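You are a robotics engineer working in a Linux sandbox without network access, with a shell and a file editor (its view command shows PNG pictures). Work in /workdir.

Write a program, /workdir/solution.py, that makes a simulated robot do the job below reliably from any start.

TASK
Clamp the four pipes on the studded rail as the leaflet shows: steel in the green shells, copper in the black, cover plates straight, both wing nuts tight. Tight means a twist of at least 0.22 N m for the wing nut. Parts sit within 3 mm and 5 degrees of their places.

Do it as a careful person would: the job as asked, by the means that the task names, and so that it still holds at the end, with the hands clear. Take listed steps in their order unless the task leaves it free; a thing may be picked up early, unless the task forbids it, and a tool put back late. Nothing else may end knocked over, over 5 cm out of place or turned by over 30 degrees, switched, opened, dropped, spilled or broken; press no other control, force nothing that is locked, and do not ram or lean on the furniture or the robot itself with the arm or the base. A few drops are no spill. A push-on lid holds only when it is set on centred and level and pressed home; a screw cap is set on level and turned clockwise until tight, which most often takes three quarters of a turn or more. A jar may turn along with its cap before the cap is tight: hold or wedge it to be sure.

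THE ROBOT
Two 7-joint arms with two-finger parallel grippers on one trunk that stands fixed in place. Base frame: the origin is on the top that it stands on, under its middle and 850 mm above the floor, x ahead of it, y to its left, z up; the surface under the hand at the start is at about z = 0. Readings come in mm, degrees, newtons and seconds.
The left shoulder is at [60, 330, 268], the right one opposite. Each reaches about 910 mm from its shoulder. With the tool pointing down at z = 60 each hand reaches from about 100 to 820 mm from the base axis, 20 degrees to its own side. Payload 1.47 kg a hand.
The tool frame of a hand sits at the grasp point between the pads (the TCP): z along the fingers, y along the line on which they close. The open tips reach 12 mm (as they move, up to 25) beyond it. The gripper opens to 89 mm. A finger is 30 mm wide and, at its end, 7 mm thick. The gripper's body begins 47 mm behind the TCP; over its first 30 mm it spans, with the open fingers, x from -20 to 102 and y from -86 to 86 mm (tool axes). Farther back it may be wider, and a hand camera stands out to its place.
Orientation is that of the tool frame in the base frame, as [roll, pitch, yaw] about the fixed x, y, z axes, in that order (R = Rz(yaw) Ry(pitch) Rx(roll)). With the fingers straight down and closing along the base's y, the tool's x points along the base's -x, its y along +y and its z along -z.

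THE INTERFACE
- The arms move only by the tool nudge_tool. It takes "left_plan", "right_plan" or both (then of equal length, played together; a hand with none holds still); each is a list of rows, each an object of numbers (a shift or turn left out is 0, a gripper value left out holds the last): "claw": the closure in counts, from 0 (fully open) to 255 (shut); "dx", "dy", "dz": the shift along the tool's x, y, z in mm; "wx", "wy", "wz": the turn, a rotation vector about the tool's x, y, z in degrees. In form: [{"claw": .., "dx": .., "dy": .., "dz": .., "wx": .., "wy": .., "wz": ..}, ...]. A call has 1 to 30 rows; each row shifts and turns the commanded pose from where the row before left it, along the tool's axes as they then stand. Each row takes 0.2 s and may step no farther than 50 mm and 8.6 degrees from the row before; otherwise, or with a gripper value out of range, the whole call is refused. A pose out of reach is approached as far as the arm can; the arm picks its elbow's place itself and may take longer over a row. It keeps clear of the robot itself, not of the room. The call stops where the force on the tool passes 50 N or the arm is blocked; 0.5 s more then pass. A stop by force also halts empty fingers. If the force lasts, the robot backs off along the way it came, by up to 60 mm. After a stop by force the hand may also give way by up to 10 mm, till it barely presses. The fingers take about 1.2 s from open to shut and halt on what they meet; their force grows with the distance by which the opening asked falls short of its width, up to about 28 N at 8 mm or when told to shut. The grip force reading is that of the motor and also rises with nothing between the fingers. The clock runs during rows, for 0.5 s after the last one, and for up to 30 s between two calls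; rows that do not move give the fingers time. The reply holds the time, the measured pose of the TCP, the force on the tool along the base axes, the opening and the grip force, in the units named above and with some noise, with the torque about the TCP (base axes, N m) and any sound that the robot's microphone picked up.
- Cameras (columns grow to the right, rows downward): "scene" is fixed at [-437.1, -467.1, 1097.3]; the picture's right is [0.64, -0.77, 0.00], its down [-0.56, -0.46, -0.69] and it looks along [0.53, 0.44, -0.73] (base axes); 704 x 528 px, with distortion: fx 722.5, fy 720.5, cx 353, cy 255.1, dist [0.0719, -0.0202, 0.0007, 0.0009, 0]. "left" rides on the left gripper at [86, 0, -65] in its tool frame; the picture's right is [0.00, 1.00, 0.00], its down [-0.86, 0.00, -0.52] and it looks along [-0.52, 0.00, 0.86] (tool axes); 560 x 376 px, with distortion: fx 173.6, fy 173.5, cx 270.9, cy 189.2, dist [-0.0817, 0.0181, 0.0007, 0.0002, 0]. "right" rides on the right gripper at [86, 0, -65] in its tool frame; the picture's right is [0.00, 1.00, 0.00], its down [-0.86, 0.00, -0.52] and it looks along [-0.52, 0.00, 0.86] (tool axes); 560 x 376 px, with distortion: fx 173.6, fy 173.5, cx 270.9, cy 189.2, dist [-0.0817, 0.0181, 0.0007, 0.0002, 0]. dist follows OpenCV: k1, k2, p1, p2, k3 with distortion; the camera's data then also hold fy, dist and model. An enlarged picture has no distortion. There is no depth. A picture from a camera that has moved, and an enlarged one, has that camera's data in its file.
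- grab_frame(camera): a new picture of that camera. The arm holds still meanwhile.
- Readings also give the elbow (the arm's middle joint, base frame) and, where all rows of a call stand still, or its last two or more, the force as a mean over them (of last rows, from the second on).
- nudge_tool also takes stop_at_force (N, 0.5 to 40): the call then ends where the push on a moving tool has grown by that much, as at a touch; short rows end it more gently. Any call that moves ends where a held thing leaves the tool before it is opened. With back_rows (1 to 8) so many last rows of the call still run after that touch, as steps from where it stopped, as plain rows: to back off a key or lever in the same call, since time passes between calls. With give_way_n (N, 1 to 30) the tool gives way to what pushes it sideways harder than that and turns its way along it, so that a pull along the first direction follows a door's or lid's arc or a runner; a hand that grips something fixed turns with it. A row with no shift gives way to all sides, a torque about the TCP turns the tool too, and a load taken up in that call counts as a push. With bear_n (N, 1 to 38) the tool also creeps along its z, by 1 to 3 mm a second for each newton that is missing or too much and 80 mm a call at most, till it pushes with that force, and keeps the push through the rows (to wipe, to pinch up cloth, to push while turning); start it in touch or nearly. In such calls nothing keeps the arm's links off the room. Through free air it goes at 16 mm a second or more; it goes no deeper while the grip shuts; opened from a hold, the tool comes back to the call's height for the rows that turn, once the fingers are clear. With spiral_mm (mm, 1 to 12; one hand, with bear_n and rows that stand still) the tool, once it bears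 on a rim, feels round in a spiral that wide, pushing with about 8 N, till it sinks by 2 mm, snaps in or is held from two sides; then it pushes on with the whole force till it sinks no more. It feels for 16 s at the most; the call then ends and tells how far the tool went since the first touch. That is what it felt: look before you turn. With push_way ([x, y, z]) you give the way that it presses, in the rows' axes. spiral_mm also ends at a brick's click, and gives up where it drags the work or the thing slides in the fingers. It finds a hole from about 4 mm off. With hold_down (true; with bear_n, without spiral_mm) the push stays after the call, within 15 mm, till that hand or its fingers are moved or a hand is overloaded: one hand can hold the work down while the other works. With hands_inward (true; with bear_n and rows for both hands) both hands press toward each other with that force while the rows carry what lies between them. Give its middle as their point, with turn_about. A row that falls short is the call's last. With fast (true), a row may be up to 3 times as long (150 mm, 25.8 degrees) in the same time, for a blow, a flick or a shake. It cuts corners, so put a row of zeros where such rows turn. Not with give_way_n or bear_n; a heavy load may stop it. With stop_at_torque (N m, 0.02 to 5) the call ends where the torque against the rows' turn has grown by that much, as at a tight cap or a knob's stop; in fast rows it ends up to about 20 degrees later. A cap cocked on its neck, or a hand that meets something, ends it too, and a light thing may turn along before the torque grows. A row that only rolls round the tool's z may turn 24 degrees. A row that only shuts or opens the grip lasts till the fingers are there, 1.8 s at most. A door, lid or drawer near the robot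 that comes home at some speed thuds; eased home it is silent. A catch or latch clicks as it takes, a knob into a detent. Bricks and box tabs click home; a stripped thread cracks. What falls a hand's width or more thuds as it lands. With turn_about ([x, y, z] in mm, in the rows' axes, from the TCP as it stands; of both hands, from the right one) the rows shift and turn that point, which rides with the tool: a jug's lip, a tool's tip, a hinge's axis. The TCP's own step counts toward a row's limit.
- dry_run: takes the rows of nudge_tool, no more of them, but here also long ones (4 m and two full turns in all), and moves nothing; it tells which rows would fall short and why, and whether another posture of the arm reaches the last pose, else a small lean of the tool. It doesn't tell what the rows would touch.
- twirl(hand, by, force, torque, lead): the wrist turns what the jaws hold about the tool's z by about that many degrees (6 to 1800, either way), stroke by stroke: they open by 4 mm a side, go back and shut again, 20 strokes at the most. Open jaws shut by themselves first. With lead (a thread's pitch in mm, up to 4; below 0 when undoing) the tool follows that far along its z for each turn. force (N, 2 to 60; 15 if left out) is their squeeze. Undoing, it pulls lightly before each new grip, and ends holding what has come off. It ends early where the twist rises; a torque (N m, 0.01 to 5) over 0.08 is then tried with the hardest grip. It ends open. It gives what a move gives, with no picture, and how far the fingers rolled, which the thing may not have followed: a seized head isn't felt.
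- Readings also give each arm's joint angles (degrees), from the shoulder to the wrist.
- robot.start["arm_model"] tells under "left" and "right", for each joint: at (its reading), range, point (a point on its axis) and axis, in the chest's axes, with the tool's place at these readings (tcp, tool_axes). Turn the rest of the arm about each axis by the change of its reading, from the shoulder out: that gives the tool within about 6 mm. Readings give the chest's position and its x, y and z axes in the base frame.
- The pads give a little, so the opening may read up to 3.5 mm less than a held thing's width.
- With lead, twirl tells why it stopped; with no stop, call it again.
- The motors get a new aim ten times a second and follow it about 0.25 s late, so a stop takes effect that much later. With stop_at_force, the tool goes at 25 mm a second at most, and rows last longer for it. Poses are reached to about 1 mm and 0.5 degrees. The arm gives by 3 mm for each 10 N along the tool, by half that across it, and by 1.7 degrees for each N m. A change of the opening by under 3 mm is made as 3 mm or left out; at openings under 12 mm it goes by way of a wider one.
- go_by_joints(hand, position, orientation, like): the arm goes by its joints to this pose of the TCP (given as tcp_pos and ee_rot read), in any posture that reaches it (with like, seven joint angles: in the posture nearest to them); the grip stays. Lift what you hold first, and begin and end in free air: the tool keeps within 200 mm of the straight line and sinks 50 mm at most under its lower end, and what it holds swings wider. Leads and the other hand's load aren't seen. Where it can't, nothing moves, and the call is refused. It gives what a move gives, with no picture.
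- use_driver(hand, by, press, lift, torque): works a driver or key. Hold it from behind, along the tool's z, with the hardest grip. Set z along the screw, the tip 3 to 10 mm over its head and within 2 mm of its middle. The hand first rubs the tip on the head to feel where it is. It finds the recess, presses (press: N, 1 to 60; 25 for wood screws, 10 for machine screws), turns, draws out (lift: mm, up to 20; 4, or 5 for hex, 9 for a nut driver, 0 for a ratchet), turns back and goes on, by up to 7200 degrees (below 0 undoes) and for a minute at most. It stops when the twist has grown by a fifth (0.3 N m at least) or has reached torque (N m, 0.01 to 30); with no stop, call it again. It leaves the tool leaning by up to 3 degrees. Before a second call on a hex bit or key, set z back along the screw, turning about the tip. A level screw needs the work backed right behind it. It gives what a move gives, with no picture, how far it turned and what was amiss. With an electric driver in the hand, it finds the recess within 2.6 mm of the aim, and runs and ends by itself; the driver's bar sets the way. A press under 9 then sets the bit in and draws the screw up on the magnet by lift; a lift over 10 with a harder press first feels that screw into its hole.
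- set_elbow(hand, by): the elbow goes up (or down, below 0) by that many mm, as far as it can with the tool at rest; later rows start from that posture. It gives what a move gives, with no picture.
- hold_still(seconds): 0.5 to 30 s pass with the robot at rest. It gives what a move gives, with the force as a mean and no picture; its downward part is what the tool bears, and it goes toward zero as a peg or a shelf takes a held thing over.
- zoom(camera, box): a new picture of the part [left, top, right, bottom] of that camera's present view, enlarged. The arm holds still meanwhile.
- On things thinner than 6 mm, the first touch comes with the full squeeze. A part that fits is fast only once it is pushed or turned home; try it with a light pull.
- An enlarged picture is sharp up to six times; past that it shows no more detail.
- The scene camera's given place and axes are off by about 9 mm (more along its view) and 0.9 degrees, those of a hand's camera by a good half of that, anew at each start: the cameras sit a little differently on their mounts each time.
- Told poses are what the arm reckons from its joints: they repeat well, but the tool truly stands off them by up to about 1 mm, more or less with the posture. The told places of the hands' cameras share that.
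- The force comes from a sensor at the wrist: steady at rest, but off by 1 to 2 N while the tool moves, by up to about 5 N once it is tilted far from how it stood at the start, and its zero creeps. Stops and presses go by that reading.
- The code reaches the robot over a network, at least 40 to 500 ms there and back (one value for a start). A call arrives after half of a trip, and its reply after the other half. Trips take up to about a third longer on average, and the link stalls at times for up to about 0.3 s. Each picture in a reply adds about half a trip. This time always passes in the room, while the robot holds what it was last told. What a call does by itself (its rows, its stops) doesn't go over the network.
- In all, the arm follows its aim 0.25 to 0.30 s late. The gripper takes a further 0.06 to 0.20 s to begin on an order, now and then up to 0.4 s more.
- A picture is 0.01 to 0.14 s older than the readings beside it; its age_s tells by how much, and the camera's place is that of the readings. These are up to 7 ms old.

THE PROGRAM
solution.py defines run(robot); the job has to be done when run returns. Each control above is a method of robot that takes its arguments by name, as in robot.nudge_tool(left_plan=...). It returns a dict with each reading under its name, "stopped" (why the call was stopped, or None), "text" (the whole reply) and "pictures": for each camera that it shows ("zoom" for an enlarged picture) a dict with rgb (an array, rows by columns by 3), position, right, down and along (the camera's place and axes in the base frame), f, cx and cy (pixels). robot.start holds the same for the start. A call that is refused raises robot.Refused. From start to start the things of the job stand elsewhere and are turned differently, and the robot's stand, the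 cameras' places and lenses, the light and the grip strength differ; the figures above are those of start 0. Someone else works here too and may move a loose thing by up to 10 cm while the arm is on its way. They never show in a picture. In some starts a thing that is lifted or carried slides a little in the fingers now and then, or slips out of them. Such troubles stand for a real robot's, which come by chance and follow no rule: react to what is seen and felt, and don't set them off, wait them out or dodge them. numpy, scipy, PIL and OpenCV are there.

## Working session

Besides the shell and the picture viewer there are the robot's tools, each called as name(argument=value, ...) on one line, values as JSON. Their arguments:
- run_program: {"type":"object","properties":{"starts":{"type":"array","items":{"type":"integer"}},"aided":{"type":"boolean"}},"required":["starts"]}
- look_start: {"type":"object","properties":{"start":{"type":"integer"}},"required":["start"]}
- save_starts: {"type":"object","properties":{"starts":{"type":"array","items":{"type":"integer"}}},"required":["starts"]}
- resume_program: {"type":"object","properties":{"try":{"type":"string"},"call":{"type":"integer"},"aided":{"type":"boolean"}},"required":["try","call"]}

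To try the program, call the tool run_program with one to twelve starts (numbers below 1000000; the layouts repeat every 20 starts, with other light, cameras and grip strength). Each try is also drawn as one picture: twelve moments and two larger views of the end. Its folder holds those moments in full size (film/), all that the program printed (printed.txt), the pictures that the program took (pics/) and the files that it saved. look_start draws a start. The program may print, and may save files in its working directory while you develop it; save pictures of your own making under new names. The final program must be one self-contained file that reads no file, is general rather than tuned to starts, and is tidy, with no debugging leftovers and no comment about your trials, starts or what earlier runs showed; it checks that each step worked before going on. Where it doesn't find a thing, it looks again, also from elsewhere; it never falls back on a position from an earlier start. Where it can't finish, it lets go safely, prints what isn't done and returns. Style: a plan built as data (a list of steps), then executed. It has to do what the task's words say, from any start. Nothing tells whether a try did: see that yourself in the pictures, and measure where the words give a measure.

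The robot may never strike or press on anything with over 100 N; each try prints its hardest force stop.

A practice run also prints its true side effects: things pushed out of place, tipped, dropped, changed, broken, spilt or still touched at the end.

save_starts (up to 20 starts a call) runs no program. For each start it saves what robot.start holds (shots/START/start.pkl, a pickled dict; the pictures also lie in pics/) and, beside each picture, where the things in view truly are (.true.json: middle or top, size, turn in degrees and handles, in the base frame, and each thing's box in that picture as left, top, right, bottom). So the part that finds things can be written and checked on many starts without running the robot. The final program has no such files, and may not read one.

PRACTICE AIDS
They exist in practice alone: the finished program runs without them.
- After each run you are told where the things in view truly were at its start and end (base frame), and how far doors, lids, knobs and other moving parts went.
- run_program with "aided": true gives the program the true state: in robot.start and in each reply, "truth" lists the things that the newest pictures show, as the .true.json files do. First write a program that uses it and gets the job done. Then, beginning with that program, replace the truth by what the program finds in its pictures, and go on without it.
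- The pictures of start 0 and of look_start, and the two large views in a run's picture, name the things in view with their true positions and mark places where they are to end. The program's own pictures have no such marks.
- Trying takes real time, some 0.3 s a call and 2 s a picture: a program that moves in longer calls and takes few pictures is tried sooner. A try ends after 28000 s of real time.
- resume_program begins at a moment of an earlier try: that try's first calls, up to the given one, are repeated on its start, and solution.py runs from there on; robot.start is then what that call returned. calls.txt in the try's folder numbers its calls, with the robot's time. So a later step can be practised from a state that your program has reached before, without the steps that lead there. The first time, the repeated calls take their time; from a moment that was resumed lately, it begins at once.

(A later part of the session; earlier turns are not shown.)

```bash
cd /workdir && cat src/e2_fit.py src/e3_find.py src/e4_setup.py
```

```text
# ---------------------------------------------------------------- fitting shapes to pictures

class Outline:
    """The edges of a shape that show in a view, when it has a pose (local) in the camera's frame."""

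    def __init__(self, view, shape, local, solids=(), every=1):
        rays = unit(inverse(local)[:3, 3] - shape.points)
        first, second = (rays * shape.first).sum(1), (rays * shape.second).sum(1)
        chosen = np.flatnonzero((first * second < 0) | (shape.sharp & (first > 0) & (second > 0)))[::every]
        points, rays, ways = shape.points[chosen], rays[chosen], shape.ways[chosen]
        bulge, outward = unit(shape.first[chosen] + shape.second[chosen]), np.cross(ways, rays)
        weights = np.linalg.norm(outward, axis=1) * shape.spacing * every
        outward = unit(outward) * np.where((outward * bulge).sum(1) < 0, -1, 1)[:, None]
        march = rays[:, None] * np.geomspace(0.7, 2 * shape.half.max(), 14)[:, None]
        rim = (first * second < 0)[chosen] & ~shape.holds((points + 0.8 * outward)[:, None] - march).any(1)
        seen = apply(local, points)
        pixels = view.pixels(seen)
        along, out = (view.pixels(apply(local, points + 0.2 * way)) - pixels for way in (ways, outward))
        normals = unit(along[:, ::-1] * (1, -1))
        normals *= np.where((normals * out).sum(1) < 0, -1, 1)[:, None]
        keep = ~shape.holds((points + 0.5 * bulge)[:, None] + march).any(1)
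        self.length = weights[keep].sum()
        if solids:
            keep &= view.shows(pixels) & ~hidden_by(solids, view.camera[:3, 3], apply(view.camera, seen))
        self.view, self.points, self.pixels, self.normals = view, points[keep], pixels[keep], normals[keep]
        self.rim, self.weights, self.scales = rim[keep], weights[keep], view.focal / np.maximum(seen[keep, 2], 1)
        self.bins = np.round(np.arctan2(*self.normals.T[::-1]) * BINS / np.pi).astype(int) % BINS

    def contrast(self, colour, pixels, steps):
        """The likeness to a colour a step inside and a step outside the edge."""
        likeness = self.view.likeness(colour)
        return sample(likeness, pixels - steps), sample(likeness, pixels + steps)

    def matches(self, colour, reach):
        """For each point, the pixel within reach that is likeliest its edge, and how much that counts."""
        span = np.maximum(reach * self.scales, 2.0)
        steps = span[:, None] * np.linspace(-1, 1, int(np.clip(4 * span.max(), 9, 61)) | 1)
        line = self.pixels[:, None] + steps[..., None] * self.normals[:, None]
        across, along = self.normals[:, None], self.normals[:, None, ::-1] * (1, -1)
        slope = sum(sample(self.view.tone, line + 0.7 * across + k * along) - sample(self.view.tone, line - 0.7 * across + k * along)
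                    for k in (-1.5, 0, 1.5))
        strength = np.linalg.norm(slope, axis=2) / 4.2
        merit = np.sqrt(np.minimum(strength, 0.15)) * np.exp(-0.7 * (steps / span[:, None]) ** 2)
        if colour:
            inner, outer = self.contrast(colour, line, across * np.maximum(0.8 * self.scales, 2)[:, None, None])
            merit *= np.where(self.rim[:, None], 0.4 + 0.3 * inner + np.maximum(inner - outer, 0), 1)
        peaks = (strength[:, 1:-1] > strength[:, :-2]) & (strength[:, 1:-1] >= strength[:, 2:])
        rows, best = np.arange(len(steps)), np.argmax(merit[:, 1:-1] * peaks, 1) + 1
        before, peak, after = (strength[rows, best + k] for k in (-1, 0, 1))
        fine = np.clip(0.5 * (before - after) / np.minimum(before - 2 * peak + after, -1e-9), -0.5, 0.5)
        offsets = steps[rows, best] + fine * (steps[:, 1] - steps[:, 0])
        weights = self.weights * peaks.any(1) * np.clip((peak - 0.008) / 0.04, 0, 1)
        return self.pixels + offsets[:, None] * self.normals, weights

    def evidence(self, colour):
        """How many mm of edge speak for the shape being there, less those that speak against it."""
        if not len(self.points):
            return 0.0
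        steps = np.maximum(0.6 * self.scales, 1.0)[:, None, None] * np.linspace(-1, 1, 5)[:, None]
        line = np.clip(np.round(self.pixels[:, None] + steps * self.normals[:, None]), 0, self.view.size - 1).astype(int)
        merit = self.view.edges()[self.bins[:, None], line[..., 1], line[..., 0]].max(1) - 0.35
        if colour:
            inner, outer = self.contrast(colour, self.pixels, self.normals * np.maximum(1.2 * self.scales, 2)[:, None])
            merit += self.rim * (inner - 0.4 * outer - 0.6)
        return float(merit @ self.weights)


def adjust(sights, spread, reaches):
    """The parameters with which the shapes fit their views best.

    A sight is (view, shape, colour, solids, place); place turns the parameters into the shape's
    pose in the camera's frame. The spread tells how far from zero each parameter is likely to be.
    """
    spread = np.array(spread, float)
    values = np.zeros(len(spread))
    for reach in reaches:
        slopes, misfits, weights = [], [], []
        for view, shape, colour, solids, place in sights:
            outline = Outline(view, shape, place(values), solids, every=1 + (reach > 2))
            if not len(outline.points):
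                continue
            targets, weight = outline.matches(colour, reach)
            trials = np.array([place(values + step) for step in np.vstack([0 * values, 0.01 * np.diag(spread)])])
            across = ((view.pixels(apply(trials, outline.points)) - targets) * outline.normals).sum(2) / outline.scales
            slopes.append((across[1:] - across[0]).T / 0.01)
            misfits.append(across[0])
            weights.append(weight)
        if not slopes:
            break
        slopes, misfits, weights = np.vstack(slopes), np.concatenate(misfits), np.concatenate(weights)
        step, tolerance = np.zeros(len(spread)), max(reach / 3.5, 0.25)
        for _ in range(6):
            trust = weights / (1 + ((misfits + slopes @ step) / tolerance) ** 2) / tolerance ** 2 / 10
            step = -np.linalg.solve((slopes.T * trust) @ slopes + np.eye(len(spread)), (slopes.T * trust) @ misfits + values / spread)
        values = values + step * spread
    return values


def nudged(pose, six, axes=np.eye(4)):
    """A pose shifted along, and turned about its own middle round, the given axes."""
    frame = axes.copy()
    frame[:3, 3] = pose[:3, 3]
    return frame @ twist(six) @ inverse(frame) @ pose


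def refine(views, shape, colour, pose, spread, reaches, solids=(), axes=np.eye(4)):
    """The pose near the given one that fits the views best."""
    sights = [(view, shape, colour, [*solids, *view.fingers()], lambda six, back=inverse(view.camera): back @ nudged(pose, six, axes))
              for view in views]
    return nudged(pose, adjust(sights, spread, reaches), axes)


def judge(views, shape, colour, pose, solids=()):
    """The evidence for a pose, for each mm of edge that ought to show, and in all."""
    outlines = [Outline(view, shape, inverse(view.camera) @ pose, [*solids, *view.fingers()]) for view in views]
    evidence = sum(outline.evidence(colour) for outline in outlines)
    return evidence / (sum(max(outline.weights.sum(), 0.5 * outline.length) for outline in outlines) + 1), evidence


class Scanner:
    """A coarse map of a view, for sliding outlines over it."""

    def __init__(self, view, colour, scale, cell):
        self.view, self.shrink, self.cell = view, min(1.0, 1 / (scale * cell)), max(cell, 1 / scale)
        wide = np.ones((int(1.2 * cell * scale) * 2 + 1,) * 2, np.uint8)
        maps = [blur(cv2.dilate(edges, wide), 0.7 * cell * scale) - 0.4 for edges in view.edges()]
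        maps += [view.likeness(colour) - 0.7, 0.1 - 0.4 * view.likeness(colour)] if colour else [0 * maps[0]] * 2
        self.maps = np.array([cv2.resize(layer, None, fx=self.shrink, fy=self.shrink, interpolation=cv2.INTER_AREA) for layer in maps])
        self.windows = {}

    def slide(self, outline, radius):
        """The best merit of an outline within a radius (mm) of where it is, and the shift in pixels that has it."""
        reach = int(radius / self.cell) + 1
        if reach not in self.windows:
            padded = np.pad(self.maps, [(0, 0)] + [(2 * reach + 1,) * 2] * 2, constant_values=-0.03)
            self.windows[reach] = np.lib.stride_tricks.sliding_window_view(padded, (2 * reach + 1,) * 2, (1, 2))
        windows, rim = self.windows[reach], outline.rim
        steps = outline.normals[rim] * 1.8 * self.cell * outline.scales[rim, None]
        pixels = np.vstack([outline.pixels, outline.pixels[rim] - steps, outline.pixels[rim] + steps])
        layers = np.r_[outline.bins, np.repeat([BINS, BINS + 1], rim.sum())]
        weights = np.r_[outline.weights, outline.weights[rim], outline.weights[rim]].astype(np.float32)
        cells = np.clip(np.round((pixels + 0.5) * self.shrink - 0.5).astype(int) + reach + 1, 0, np.array(windows.shape[2:0:-1]) - 1)
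        merits = np.tensordot(weights, windows[layers, cells[:, 1], cells[:, 0]], 1)
        row, column = np.unravel_index(np.argmax(merits), merits.shape)
        return float(merits[row, column]), np.array([column - reach, row - reach]) / self.shrink

    def place(self, shape, pose, radius, every=3):
        """The best merit of a shape when it is slid level from a pose, and the pose that has it."""
        view = self.view
        merit, pixels = self.slide(Outline(view, shape, inverse(view.camera) @ pose, every=every), radius)
        return merit, shift(*view.point(view.where(pose[:3, 3]) + pixels, pose[2, 3]) - pose[:3, 3]) @ pose

# ---------------------------------------------------------------- finding parts

@dataclass
class Fit:
    quality: float
    evidence: float
    pose: np.ndarray


def laid(kind, pose, height):
    """A pose raised or lowered until the part's lowest point is at a height."""
    return shift(z=height - apply(pose, kind.shape.corners)[:, 2].min()) @ pose


def seated(cell, kind, pose, eye, flat=False):
    """A pose slid along the line of sight until the part touches what is under it; if flat, what is under its middle."""
    way = (pose[:3, 3] - eye) / (eye[2] - pose[2, 3])
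    steps = np.arange(-30, 40, 0.2)[:, None, None] * way
    points = apply(pose, kind.shape.points[::3]) + steps
    touching = (points[..., 2] <= cell.ground(pose[:3, 3] + steps if flat else points) + 0.1).any(1)
    return shift(*steps[np.argmax(touching), 0]) @ pose


def lying_poses(cell, kind, point, margin):
    """The poses in which a part may lie at a point: flat on something, or leaning over the board's edge."""
    bases = [(np.eye(4), float(cell.ground(point)))]
    local = apply(inverse(cell.board @ BOARD[0]), point)[:2]
    for axis, beyond in enumerate(np.abs(local) - BOARD[1][:2]):
        if -margin < beyond < kind.shape.half[0]:
            edge = np.cross(UP, cell.board[:3, axis] * np.sign(local[axis]))
            bases += [(twist([0, 0, 0, *edge * tilt]), 0.0) for tilt in (14, 28)]
    for rest, (tilt, height) in itertools.product(kind.rests, bases):
        for yaw in np.arange(0, 180 if abs(rest[2, 2]) > 0.99 else 360, kind.yaw_step):
            yield laid(kind, shift(*point) @ tilt @ turn(z=yaw) @ rest, height)


def fit_part(views, kind, pose, solids, spread, reaches, axes=np.eye(4)):
    """The fit near a pose; the spread is along and round the given axes."""
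    pose = refine(views, kind.shape, kind.colour, pose, spread, reaches, solids, axes)
    return Fit(*judge(views, kind.shape, kind.colour, pose, solids), pose)


def fit_pipe(view, kind, pose, solids, along, aside):
    """The fit of a pipe that may lie so far along and aside from a pose, by the coloured caps on its ends."""
    tint, eye = view.tone @ np.float32(kind.cap_tint), view.camera[:3, 3]
    ring = np.array([(x, *point) for x in (-109, 109) for point in arc(0, 0, kind.shape.half[1], count=73)])
    points, normals = apply(pose, ring), unit(ring * (0, 1, 1)) @ pose[:3, :3].T
    facing = (unit(eye - points) * normals).sum(1) > 0.25
    seen = facing & view.shows(view.where(points), 6) & ~hidden_by([*solids, *view.fingers()], eye, points)
    if seen.sum() < 10:
        return Fit(0.0, 0.0, pose)
    for fineness in (1, 0.25):
        steps = [np.linspace(-reach, reach, count) * fineness for reach, count in ((along, 25), (aside, 13), (aside / 2, 7))]
        moves = np.array(list(itertools.product(*steps)))
        trials = np.array([pose @ twist([x, y, 0, 0, 0, yaw]) for x, y, yaw in moves])
        inner, cap, outer = (sample(tint, view.where(apply(trials, ring[seen] * (1 + x / 109, 1, 1)))) for x in (-2.5, 0, 2.5))
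        merits = (cap - 0.6 * inner - 0.4 * outer).sum(1)
        pose = trials[np.argmax(merits * (1 - moves ** 2 @ (0, 0.003, 0.015)))]
    return Fit(merits.max() / max(seen.sum(), 0.5 * facing.sum()), merits.max(), pose)


def polish(cell, views, kind, pose, solids):
    """The best fit of a lying part near a pose; it lies flat unless a tilt fits clearly better."""
    eye, depth = views[0].camera[:3, 3], 0.01 if len(views) < 2 else 2
    if kind.cap_tint:
        return fit_pipe(views[-1], kind, seated(cell, kind, pose, eye), solids, 10, 8)
    free = fit_part(views, kind, seated(cell, kind, pose, eye), solids, [4, 4, depth, 7, 7, 7], [4, 3, 2, 1.5])
    free = fit_part(views, kind, seated(cell, kind, free.pose, eye), solids, [3, 3, depth, 5, 5, 5], [2, 1.2, 0.8])
    ups = [(rest @ twin)[2, :3] for rest in kind.rests for twin in kind.twins]
    up = min(ups, key=lambda up: angle(up, free.pose[2, :3]))
    if (tilt := angle(up, free.pose[2, :3])) > 16:
        return free
    level = seated(cell, kind, free.pose @ aligning(up, free.pose[2, :3]), eye, flat=True)
    flat = fit_part(views, kind, level, solids, [3, 3, 0.01, 0.01, 0.01, 4], [2.5, 1.5, 1, 0.8])
    return flat if flat.quality > free.quality - 0.07 * (tilt < 7) else free


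def level_wings(cell, pose):
    """A nut's pose with its wings as level as the ground lets them be: it rolls at the least touch."""
    ups = [(rest @ twin)[2, :3] for rest in NUT.rests for twin in NUT.twins if rest[2, 0] == 0]
    level = pose @ aligning(min(ups, key=lambda up: angle(up, pose[2, :3])), pose[2, :3])
    height = cell.ground(pose[:3, 3] + [(*edge, 0) for edge in arc(0, 0, 4)]).max()
    for roll in sorted(range(-36, 37, 3), key=abs):
        trial = laid(NUT, level @ turn(z=roll), height)
        points = apply(trial, NUT.shape.points)
        if (points[:, 2] > cell.ground(points) - 0.5).all():
            return trial
    return pose


def identify(cell, views, kind, point, radius, guess=None, without=None):
    """The best fit of a part within a radius of a point, in any way that it may lie."""
    solids = in_the_way(views, cell.screens(without), point, radius + kind.shape.half[0])
    expected = [] if guess is None else [polish(cell, views, kind, guess, solids)]
    if expected and kind.cap_tint:
        return expected[0]
    scanners = [Scanner(view, kind.colour, view.scale(point), kind.grain) for view in views]
    trials = [scanners[0].place(kind.shape, pose, radius) for pose in lying_poses(cell, kind, point, radius)]
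    trials.sort(key=lambda trial: -trial[0])
    for scanner in scanners[1:]:
        eye = views[0].camera[:3, 3]
        trials = [(merit + scanner.place(kind.shape, seated(cell, kind, pose, eye), 4)[0], pose) for merit, pose in trials[:40]]
        trials.sort(key=lambda trial: -trial[0])
    fits = expected + [polish(cell, views, kind, pose, solids) for _, pose in trials[:kind.trials]]
    fit = max(fits, key=lambda fit: fit.evidence)
    return Fit(fit.quality, fit.evidence, level_wings(cell, fit.pose)) if kind is NUT else fit


def signs_of(view, kind, size):
    """For each pixel, how much it looks like a piece of a part of this kind and size."""
    span = size * view.scale(view.point(view.size / 2, 20))
    edges = np.sort([blur(layer, 0.35 * span) for layer in view.edges()], 0)
    if kind is NUT:
        return blur(cv2.dilate(view.likeness(kind.colour), np.ones((9, 9))), 0.2 * span) * edges[:4].mean(0) / 0.25
    return view.likeness(kind.colour) * np.minimum(edges[-1 if kind.cap_tint else -3] / 0.04, 1)


def likely_points(cell, view, kind):
    """Points at which a view may show a part that is not yet known, the likeliest first."""
    step, size = 3, min(kind.shape.half[0], 40)
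    xs, ys = np.meshgrid(np.arange(-300, 320, step), np.arange(-620, 560, step), indexing='ij')
    grid = apply(cell.board, np.c_[xs.ravel(), ys.ravel(), np.full(xs.size, 20)])
    pixels = view.where(grid).reshape(*xs.shape, 2)
    signs = sample(signs_of(view, kind, size), pixels) * view.shows(pixels)
    while True:
        lit = np.flatnonzero(signs > 0.02)
        hiding = [(pose, half + 5) for pose, half in cell.screens() + view.robot]
        signs.flat[lit[hidden_by(hiding, view.camera[:3, 3], grid[lit])]] = 0
        heap = blur(signs, 0.45 * size / step)
        if heap.max() < 0.12:
            return
        point = grid[np.argmax(heap)]
        signs[np.linalg.norm(grid - point, axis=1).reshape(xs.shape) < size] = 0
        yield point


def examine(cell, hand, kind, point, radius, guess=None):
    """Looks closely round a point, and adds the part that shows there, if there is a new one."""
    fit = identify(cell, [snap(hand, point, kind.shape.half[0] + radius)], kind, point, radius, guess)
    if fit.quality > kind.least and distance_to_boxes(fit.pose[None, :3, 3], cell.screens())[0] > 6:
        cell.parts.append(Part(kind, fit.pose))
        return True
    return False


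def discover(cell, view, kind):
    """Adds the parts that a view shows, at their places on the board or elsewhere."""
    for home in apply(cell.board, np.reshape(kind.homes, (-1, 3))):
        if view.shows(view.where(home), 30) and distance_to_boxes(home[None], cell.screens())[0] > 3:
            examine(cell, view.hand, kind, home, 8, shift(*home - cell.board[:3, 3]) @ cell.board)
    failures = 0
    for point in likely_points(cell, view, kind):
        if failures > 2 or cell.count(kind) >= kind.count:
            break
        failures += not examine(cell, view.hand, kind, point, 0.5 * kind.shape.half[0] + 6)


def survey(cell, kinds, near=None):
    """Looks over the bench, from one side and then from another, until all parts of these kinds are known."""
    spots, views = list(apply(cell.board, SPOTS)), []
    if near is not None:
        spots = [near, near] + sorted(spots, key=lambda spot: np.linalg.norm(spot - near))
    for spot in spots * 2:
        missing, key = [kind for kind in kinds if cell.count(kind) < kind.count], tuple(np.round(spot / 20))
        if not missing:
            break
        if hand := go_to_see(cell, spot, 310, (14, 4, 26), unlike=cell.eyes.get(key)):
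            views.append(snap(hand, spot, 190))
            cell.eyes[key] = views[-1].camera[:3, 3]
            for kind in missing:
                discover(cell, views[-1], kind)
    return views

# ---------------------------------------------------------------- finding the board and the rail

CLEAR_HEIGHT = 400.0        # at this height the fingers are above all that stands on the bench


def fit_camera(views, camera):
    """The camera's place on the tool, near a guess, from which the fingers would show as they do."""
    shapes = [finger_shape(view.gap) for view in views]
    for spread, reaches in (([6, 6, 8, 0.01, 0.01, 0.01], [9, 6, 4, 2.5, 1.5, 1]), ([3, 3, 3, 0.6, 0.6, 0.6], [1.5, 1, 0.7, 0.7])):
        sights = [(view, shape, 'black', [], lambda six: inverse(camera @ twist(six))) for view, shape in zip(views, shapes)]
        camera = camera @ twist(adjust(sights, spread, reaches))
    outlines = [Outline(view, shape, inverse(camera)) for view, shape in zip(views, shapes)]
    evidence = sum(outline.evidence('black') for outline in outlines)
    return Fit(evidence / (sum(outline.weights.sum() for outline in outlines) + 1), evidence, camera)


def calibrate(hand):
    """Finds how a hand's camera sits on its mount; where the fingers show poorly, against another background."""
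    guesses = [CAMERA] + [CAMERA @ shift(x, y, z) for x, y in arc(0, 0, 8, count=7) for z in (-7, 7)]
    fits = []
    for yaw in (None, 180, 0):
        if yaw is not None:
            hand.travel([shift(320, hand.chain.points[0, 1] / 2, CLEAR_HEIGHT) @ turn(z=yaw) @ DOWN])
        views = []
        for gap in (30, WIDE_OPEN):
            hand.open(gap)
            corners = itertools.product((16, -16), (hand.gap / 2 + 10, -hand.gap / 2 - 10), (finger_reach(hand.gap), -12))
            views.append(snap(hand, apply(hand.pose, list(corners)), 14))
        fits += [fit_camera(views, guess) for guess in guesses]
        best = max(fits, key=lambda fit: fit.quality)
        if best.quality > 0.45:
            break
    if best.quality < 0.2:
        raise Trouble(f'the {hand.side} camera does not show its fingers')
    hand.camera = best.pose


def match_board(view):
    """The board's pose at which its outline best parts grey from wood, and how many mm of it do."""
    step, low, high = 4, np.array([-300, -1000]), np.array([900, 1100])
    xs, ys = np.meshgrid(*map(np.arange, low, high, (step, step)), indexing='ij')
    pixels = view.where(np.dstack([xs, ys, np.full(xs.shape, BOARD_TOP / 2)]))
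    wood = (sample(view.likeness('wood'), pixels) - 0.5) * view.shows(pixels)
    across, along = np.meshgrid(*[np.arange(-150, 151) * step] * 2, indexing='ij')
    matches = []
    for yaw in np.arange(-24, 25, 1.5):
        local = apply(inverse(turn(z=yaw) @ BOARD[0]), np.dstack([across, along, 0 * along]))
        beyond = (np.abs(local[..., :2]) - BOARD[1][:2]).max(-1)
        merits = cv2.filter2D(wood, -1, np.sign(beyond) * (np.abs(beyond) < 16), borderType=cv2.BORDER_CONSTANT)
        best = np.argmax(merits)
        matches.append((merits.flat[best] * step * step / 16, shift(xs.flat[best], ys.flat[best]) @ turn(z=yaw)))
    return max(matches, key=lambda match: match[0])


def refine_board(cell, views, spread, reaches):
    cell.board = refine(views, BOARD_SHAPE, 'steel', cell.board, [spread, spread, 0.01, 0.01, 0.01, spread / 4], reaches, cell.screens())


def find_board(cell):
    hand = cell.hands[0]
    for y in (0, -150, 150):
        hand.travel([shift(310, y, CLEAR_HEIGHT) @ turn(z=180) @ DOWN])
        view = snap(hand, (250, y, 0), 700)
        length, board = match_board(view)
        if length > 600:
            cell.board = cell.rail = board
            refine_board(cell, [view], 5, [10, 6, 4, 3])
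            cell.rail = cell.board
            return
    raise Trouble('the board was not found')


def fit_rail(cell, views, rail, spread, reaches):
    """The fit of the rail and the shells on it, near a pose."""
    placed = [part for part in cell.parts if part.placed]
    pieces = [(RAIL, None, shift(z=SEAT), None)] + [(part.kind.shape, part.kind.colour, inverse(cell.rail) @ part.pose, part)
                                                    for part in placed if part.kind in (GREEN, BLACK)]
    others = {piece[3]: [solid for part in cell.parts if part is not piece[3] and part.pose[2, 3] > SEAT for solid in part.solids()]
              for piece in pieces}
    sights = [(view, shape, colour, moved(rail @ inverse(cell.rail), others[part]) + view.fingers(),
               lambda six, seen=inverse(view.camera) @ rail, place=place: seen @ twist(six) @ place)
              for view in views for shape, colour, place, part in pieces]
    six = adjust(sights, spread, reaches)
    outlines = [(Outline(view, shape, place(six), solids), colour) for view, shape, colour, solids, place in sights]
    evidence = sum(outline.evidence(colour) for outline, colour in outlines)
    return Fit(evidence / (sum(outline.weights.sum() for outline, _ in outlines) + 50), evidence, rail @ twist(six))


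def view_rail(cell, hand, height, margin):
    """Views of the rail from above each stud, from two sides that are as far apart as the arm allows."""
    views, corners = [], apply(cell.rail, [(x, y, SEAT) for x in (-50, 50) for y in (-100, 100)])
    for y, yaws in ((-STUD_Y, (180, 0, 90, -90)), (STUD_Y, (0, 180, -90, 90))):
        tools = [cell.rail @ shift(0, y, height) @ turn(z=yaw) @ DOWN for yaw in yaws]
        for tool in itertools.islice((tool for tool in tools if hand.postures([tool], hand.body(), margin=15)), 2):
            with contextlib.suppress(Trouble):
                hand.travel([tool])
                views.append(snap(hand, corners, margin))
    return views


def straighten_camera(hand, views, rail):
    """Turns a hand's camera about the finger tips until its views agree on where the bare rail is."""
    def camera(values):
        return shift(z=22) @ turn(*values[6:]) @ shift(z=-22) @ hand.camera

    sights = [(view, RAIL, None, view.fingers(),
               lambda values, tool=view.tool: inverse(tool @ camera(values)) @ rail @ twist(values[:6]) @ shift(z=SEAT)) for view in views]
    hand.camera = camera(adjust(sights, [2, 2, 0.1, 0.01, 0.01, 1, 0.7, 0.7, 0.7], [4, 3, 2, 1.5, 1, 0.7]))


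def measure_rail(cell, hand):
    """The rail's pose as one arm finds it."""
    hand.open(WIDE_OPEN)
    for radius, yaws, height in ((25, 6, 255), (120, 40, 330)):
        if len(views := view_rail(cell, hand, height, radius)) < 2:
            continue
        top = cell.rail @ shift(z=SEAT)
        scanner = Scanner(views[0], None, views[0].scale(top[:3, 3]), 1.2)
        _, top = max((scanner.place(RAIL, top @ turn(z=yaw), radius) for yaw in np.arange(-yaws, yaws + 1, 1.5)), key=lambda trial: trial[0])
        fit = max((fit_rail(cell, views, guess, [3, 3, 2, 0.01, 0.01, 1.5], [4, 3, 2, 1.5, 1, 1, 0.7])
                   for guess in (top @ shift(z=-SEAT), cell.rail)), key=lambda fit: fit.evidence)
        if fit.quality > 0.1:
            if not any(part.placed for part in cell.parts):
                straighten_camera(hand, views, shift(z=-fit.pose[2, 3]) @ fit.pose)
                fit = fit_rail(cell, views, fit.pose, [2, 2, 2, 0.01, 0.01, 1], [3, 2, 1.5, 1, 0.7])
            return shift(z=-fit.pose[2, 3]) @ fit.pose
    raise Trouble('the rail was not found')


def find_rail(cell, hand):
    """Measures the rail anew, and takes what is on it along."""
    rail = inverse(hand.bias) @ measure_rail(cell, hand)
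    for part in cell.parts:
        if part.pose[2, 3] > SEAT:
            part.pose = rail @ inverse(cell.rail) @ part.pose
    cell.rail = rail


def get_ready(cell):
    """Finds the board, the rail and the parts."""
    for hand in cell.hands:
        hand.retreat(shift(z=max(CLEAR_HEIGHT - hand.aim[2, 3], 0)) @ hand.aim)
    for hand in cell.hands:
        calibrate(hand)
    find_board(cell)
    right, left = cell.hands
    find_rail(cell, right)
    with contextlib.suppress(Trouble):
        left.bias = measure_rail(cell, left) @ inverse(cell.rail)
    views = survey(cell, [PLATE, GREEN, BLACK, NUT]) + survey(cell, [COPPER, STEEL], apply(cell.board, STEEL.homes[1]))
    refine_board(cell, views, 3, [4, 3, 2, 1.5, 1])
    if apart(cell.board, cell.rail)[0] < 8:
        cell.board = shift(*cell.rail[:3, 3] - cell.board[:3, 3]) @ cell.board
```

```bash
cd /workdir && cat src/f_choose.py
```

```text
# ---------------------------------------------------------------- choosing a grip

HOVER, LIFT = 65.0, 45.0        # how far the tool stands off before it takes a part, and how far it lifts it
EASY_REACH = (380, -150)        # round here an arm can come at a part from any side


@dataclass
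class Carry:
    """One way to take a part and put it somewhere."""
    hand: Hand
    grip: Grip
    opening: float
    goal: np.ndarray
    final: bool
    taking: np.ndarray      # the arm's postures at both ends
    setting: np.ndarray


def finger_room(solids, tools, gaps, backs=(0,)):
    """How far the gripper stays from the solids at each tool pose, at these openings and distances back."""
    return room_for(solids, tools, np.vstack([gripper_balls(gap) - (0, 0, back, 0) for gap in gaps for back in backs]))


def room_for(solids, tools, balls):
    centres = apply(tools, balls[:, :3])
    middle = centres.mean((0, 1))
    reach = np.linalg.norm(centres - middle, axis=2).max() + 50
    near = [solid for solid in solids if distance_to_boxes(middle[None], [solid])[0] < reach]
    return (distance_to_boxes(centres, near) - balls[:, 3]).min(1)


def openings(width):
    return min(width + 16, WIDE_OPEN), min(width + 8, WIDE_OPEN)


def failures(part, grip):
    """How often a grip like this one has failed on the part."""
    return sum(other.width == grip.width and apart(other.pose, grip.pose)[1] < 20 for other in part.shunned)


def usable_grips(cell, part):
    """The grips that leave room round the fingers where the part lies, as (cost, grip, opening)."""
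    solids, found = cell.solids(part), []
    grips = [grip for grip in part.kind.grips if (part.pose @ grip.pose)[2, 2] < -0.45 and failures(part, grip) < 2
             and (grip.up is None or angle(grip.up, part.pose[2, :3]) < 10)]
    for width in {grip.width for grip in grips}:
        group = [grip for grip in grips if grip.width == width]
        tools = part.pose @ np.array([grip.pose for grip in group])
        shut = finger_room(solids, tools, [width])
        group, tools, shut = [grip for grip, room in zip(group, shut) if room > 0.5], tools[shut > 0.5], shut[shut > 0.5]
        for extra, opening in enumerate(openings(width) if group else ()):
            rooms = np.minimum(shut, finger_room(solids, tools, [opening], (0, 20)))
            found += [(grip.cost + 0.3 * extra + 1.5 / (room + 0.5) + 1 + tool[2, 2] + 1.5 * failures(part, grip), grip, opening)
                      for grip, tool, room in zip(group, tools, rooms) if room > 0.5]
    return sorted(found, key=lambda entry: entry[0])


def way_in(tool):
    """The poses through which the tool takes a part."""
    return [tool @ shift(z=-HOVER), tool @ shift(z=-HOVER / 2), tool, shift(z=LIFT) @ tool]


def headroom(kind, pose):
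    """The height above a pose from which a part is let down, or to which it is lifted."""
    return max(STUD_TIP + 12 - (pose[2, 3] - kind.shape.half[2]), LIFT) if pose[2, 3] > SEAT else LIFT


def way_down(kind, goal, grip_pose):
    """The poses through which the tool sets a part down and leaves it; on its stud a nut is also turned."""
    tool, drop = goal @ grip_pose, headroom(kind, goal)
    turning = [tool @ turn(z=yaw) for yaw in (45, 90, 135, 185)] if kind is NUT and goal[2, 3] > SEAT else []
    return [shift(z=drop) @ tool, shift(z=drop / 2) @ tool, shift(z=1.5) @ tool, tool @ shift(z=-30), *turning]


def choose_carry(cell, part, usable, goals, final):
    """The best of the usable grips that also serves at one of the goals, or None."""
    solids, goals = cell.solids(part), np.array(goals)
    best, least, tried, trials = None, np.inf, set(), 0
    for cost, grip, opening in usable:
        if cost > least or trials > 60:
            break
        tools = goals @ grip.pose
        lean = 1 + tools[:, 2, 2]
        rooms = np.zeros(len(goals))
        steep = lean < (0.15 if final else 0.6)
        if steep.any():
            rooms[steep] = finger_room(solids, shift(z=0.8) @ tools[steep], [grip.width, openings(grip.width)[1]])
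        costs = cost + 1.5 / (np.maximum(rooms, 0) + 1) + (15 if final else 1) * lean
        for hand in cell.hands:
            heading = hand.side, *np.round(grip.pose[:3, 1:3].ravel(), 1)
            choices = [i for i in np.argsort(costs) if rooms[i] > 0.5 and costs[i] < least and (heading, i) not in tried]
            if not choices or heading in tried:
                continue
            trials += 1
            taking = hand.postures(way_in(part.pose @ grip.pose), gripper_balls(opening))
            if not taking:
                tried.add(heading)
            for i in choices[:8] if taking else ():
                tried.add((heading, i))
                setting = hand.postures(way_down(part.kind, goals[i], grip.pose), gripper_balls(grip.width), without=part)
                if not setting:
                    continue
                total = costs[i] + max(taking[0][0] + setting[0][0] - 200, 0) / 200 + 0.3 * (hand.side == 'left')
                if total < least:
                    best, least = Carry(hand, grip, opening, goals[i], final, taking[0][1], setting[0][1]), total
    return best


def room_round(cell, part, points):
    """How much room the gripper would have round a part at each of these points, which lie on one level."""
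    others = [(pose, half) for pose, half in cell.solids(part) if pose[2, 3] + half[2] > points[0, 2] + 1]
    return np.minimum(distance_to_boxes(points + 6 * UP, others), distance_to_boxes(points + 70 * UP, others) - 40)


def handiness(cell, part, points):
    return np.minimum(room_round(cell, part, points), 75) - 0.12 * np.linalg.norm(points[:, :2] - EASY_REACH, axis=1)


def free_spots(cell, part, count=3):
    """Places on the board with room all round, where a part can be put down to be taken anew."""
    grid = apply(cell.board, list(itertools.product(range(-60, 250, 15), range(-385, 385, 15), [BOARD_TOP])))
    merit = np.where(room_round(cell, part, grid) > part.kind.shape.half[0] + 8, handiness(cell, part, grid), -np.inf)
    spots = []
    while len(spots) < count and np.isfinite(merit.max()):
        spots.append(grid[np.argmax(merit)])
        merit[np.linalg.norm(grid - spots[-1], axis=1) < 70] = -np.inf
    return spots


def overturn(pose, goals):
    """By how much a part has to be tipped to stand as at one of its goals."""
    return min(angle(pose[2, :3], goal[2, :3]) for goal in goals)


def plan_carry(cell, part, goals):
    """A carry to one of the goals, or else to a free spot where the part lies better."""
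    kind = part.kind
    usable = usable_grips(cell, part)
    if carry := choose_carry(cell, part, [entry for entry in usable if entry[1].final], goals, True):
        return carry
    upright, on_side = ([rest @ twin for rest in kind.rests for twin in kind.twins[:2]
                         if abs(rest[2, 0]) < 0.01 and abs(overturn(rest @ twin, goals) - tipped) < 1] for tipped in (0, 90))
    rocking = [turn(x=tilt) @ upright[0] for tilt in (26, -26)]       # it falls upright from these
    stages = [(upright[:1], usable), (rocking, usable), (on_side, usable)]
    if kind is NUT and overturn(part.pose, goals) > 45:
        stages = [(rocking, [entry for entry in usable if entry[1].up is not None]), (on_side, usable)]
    spots = free_spots(cell, part)
    for rests, grips in stages:
        stops = [laid(kind, shift(*spot) @ turn(z=yaw) @ rest, BOARD_TOP) for spot in spots for rest in rests for yaw in range(0, 360, 45)]
        if stops and (carry := choose_carry(cell, part, grips, stops, False)):
            return carry
    return None


# ---------------------------------------------------------------- raking a part out of a tight place

@dataclass
class Poker:
    """What a part is pushed with: the shut fingers, or a pipe that a hand has taken."""
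    hands: list
    balls: np.ndarray
    end: np.ndarray         # its end in the tool's frame, with z pointing away from the hand
    hover: float
    pipe: Part = None
    fetch: Carry = None


@dataclass
class Rake:
    """One way to push a part over the bench."""
    poker: Poker
    hand: Hand
    start: np.ndarray       # the tool's pose behind the part
    way: np.ndarray
    posture: np.ndarray = None

    def pose(self, share=0.0, back=0.0):
        """The tool's pose after a share of the way, drawn back by a distance."""
        return shift(*share * self.way) @ self.start @ shift(*-back * self.poker.end[:3, 2])

    def poses(self):
        hover = self.poker.hover
        return [self.pose(*stage) for stage in ((0, hover), (0, hover / 2), (0, 0), (0.33, 0), (0.67, 0), (1, 0), (1, hover / 2))]


def pokers(cell):
    """The fingers first, and then pipes for the places that are too narrow for them."""
    yield Poker(cell.hands, gripper_balls(0), shift(z=finger_reach(0)), HOVER)
    pipes = [part for part in cell.parts if part.kind.cap_tint and part.pose[2, 3] < SEAT]
    for pipe, side in itertools.product(sorted(pipes, key=lambda pipe: (pipe.kind is STEEL, pipe.pose[1, 3]))[:1], (1, -1)):
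        usable = [entry for entry in usable_grips(cell, pipe) if side * inverse(entry[1].pose)[0, 3] > 25]
        if fetch := choose_carry(cell, pipe, usable, [pipe.pose], False):
            held, outward = inverse(fetch.grip.pose), -np.sign(fetch.grip.pose[0, 3])
            balls = np.vstack([gripper_balls(fetch.grip.width), np.c_[apply(held, pipe.kind.balls[:, :3]), pipe.kind.balls[:, 3]]])
            yield Poker([fetch.hand], balls, held @ shift(outward * pipe.kind.shape.half[0]) @ turn(y=90 * outward), 2 * HOVER, pipe, fetch)


def free_ways(cell, part):
    """The shifts that slide a part to a handier place without its meeting anything, the best first."""
    start = np.r_[part.pose[:2, 3], cell.ground(part.pose[:3, 3])]
    ways = np.array([(*way, 0) for length in (30, 60, 120) for way in arc(0, 0, length)]) @ cell.board[:3, :3].T
    gains = handiness(cell, part, start + ways) - handiness(cell, part, start[None]) - 0.05 * np.linalg.norm(ways, axis=1)
    others = [(pose, half) for pose, half in cell.solids(part) if pose[2, 3] + half[2] > start[2] + 1]
    outline = apply(part.pose, part.kind.shape.points[::7])
    least = min(distance_to_boxes(outline, others).min(), 3) - 0.5
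    for gain, way in sorted(zip(gains, ways), key=lambda pair: -pair[0]):
        stays_level = (cell.ground(start + way + [(*edge, 0) for edge in arc(0, 0, 15)]) <= start[2]).all()
        if gain > 0 and stays_level and distance_to_boxes(outline + np.linspace(0, way, 15)[:, None], others).min() > least:
            yield way


def poses_behind(cell, part, poker, way, stances):
    """For each stance (yaw, two leans, and a shift to the side), the tool's pose with the poker's end
    close behind a part and just above the bench, the room that the push then has, and its merit."""
    ahead, corners = unit(way), apply(part.pose, part.kind.shape.corners)
    ends = np.tile(np.eye(4), (len(stances), 1, 1))
    ends[:, :3, :3] = (Rotation.from_rotvec(stances[:, :1] * UP, degrees=True).as_matrix() @ DOWN[:3, :3]
                       @ Rotation.from_rotvec(stances[:, 1:] * (1, 1, 0), degrees=True).as_matrix())
    tools = ends @ inverse(poker.end)
    tip = poker.balls[np.linalg.norm(poker.balls[:, :3] - poker.end[:3, 3], axis=1) < 40]
    centres, radii = apply(tools, tip[:, :3]), tip[:, 3]
    lows = centres[..., 2] - radii
    touching = lows - lows.min(1, keepdims=True) < np.ptp(corners[:, 2])
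    back = np.where(touching, centres @ ahead + radii, 0).max(1) - ((corners - part.pose[:3, 3]) @ ahead).min() + 3
    places = part.pose[:3, 3] * (1, 1, 0) - back[:, None] * ahead + stances[:, 3:] * np.cross(UP, ahead)
    places[:, 2] = (cell.ground(places[:, None] + centres) - lows).max(1) + 2
    tools[:, :3, 3] += places
    rake, solids = Rake(poker, None, tools, way), cell.solids(part)
    rooms = np.min([room_for(part.solids(), rake.pose(back=back), poker.balls) for back in (0, 15, 35)]
                   + [room_for(solids, pose, poker.balls) for pose in [rake.pose(back=15), *rake.poses()]]
                   + [-1 - room_for(part.solids(), shift(*18 * ahead) @ tools, tip)], 0)
    flatness = np.abs(tools[:, :3, 1] @ ahead)
    return tools, rooms, 3 * np.minimum(rooms, 1.9) + flatness - 2 * ends[:, 2, 2] - np.abs(stances[:, 3]) / 10


def best_poses_behind(cell, part, poker, way):
    """The poses from which a push has room, the best first, found by trying stances at random and improving the best."""
    limits = np.array([180, 55, 55, part.kind.shape.half[0] / 2 + 5])
    stances, found = cell.random.uniform(-limits, limits, (600, 4)), []
    for need in (-25, -12, -5, 1):
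        tools, rooms, merits = poses_behind(cell, part, poker, way, stances)
        found += zip(merits[rooms > 1], tools[rooms > 1])
        if rooms.max() < need:
            break
        stances = np.repeat(stances[np.argsort(-merits)[:25]], 12, 0)
        stances += cell.random.normal(0, (7, 5, 5, 3), stances.shape)
    chosen = []
    for _, tool in sorted(found, key=lambda entry: -entry[0]):
        if len(chosen) < 10 and all(apart(tool, other)[1] > 20 for other in chosen):
            chosen.append(tool)
    return chosen


def plan_rake(cell, part):
    """A push that leaves a part where it is easier to take, or None."""
    ways = list(itertools.islice(free_ways(cell, part), 30))
    for poker in pokers(cell):
        for way in ways:
            for tool, hand in itertools.product(best_poses_behind(cell, part, poker, way), poker.hands):
                rake = Rake(poker, hand, tool, way)
                if postures := hand.postures(rake.poses(), poker.balls, without=part):
                    rake.posture = postures[0][1]
                    return rake
    return None
```

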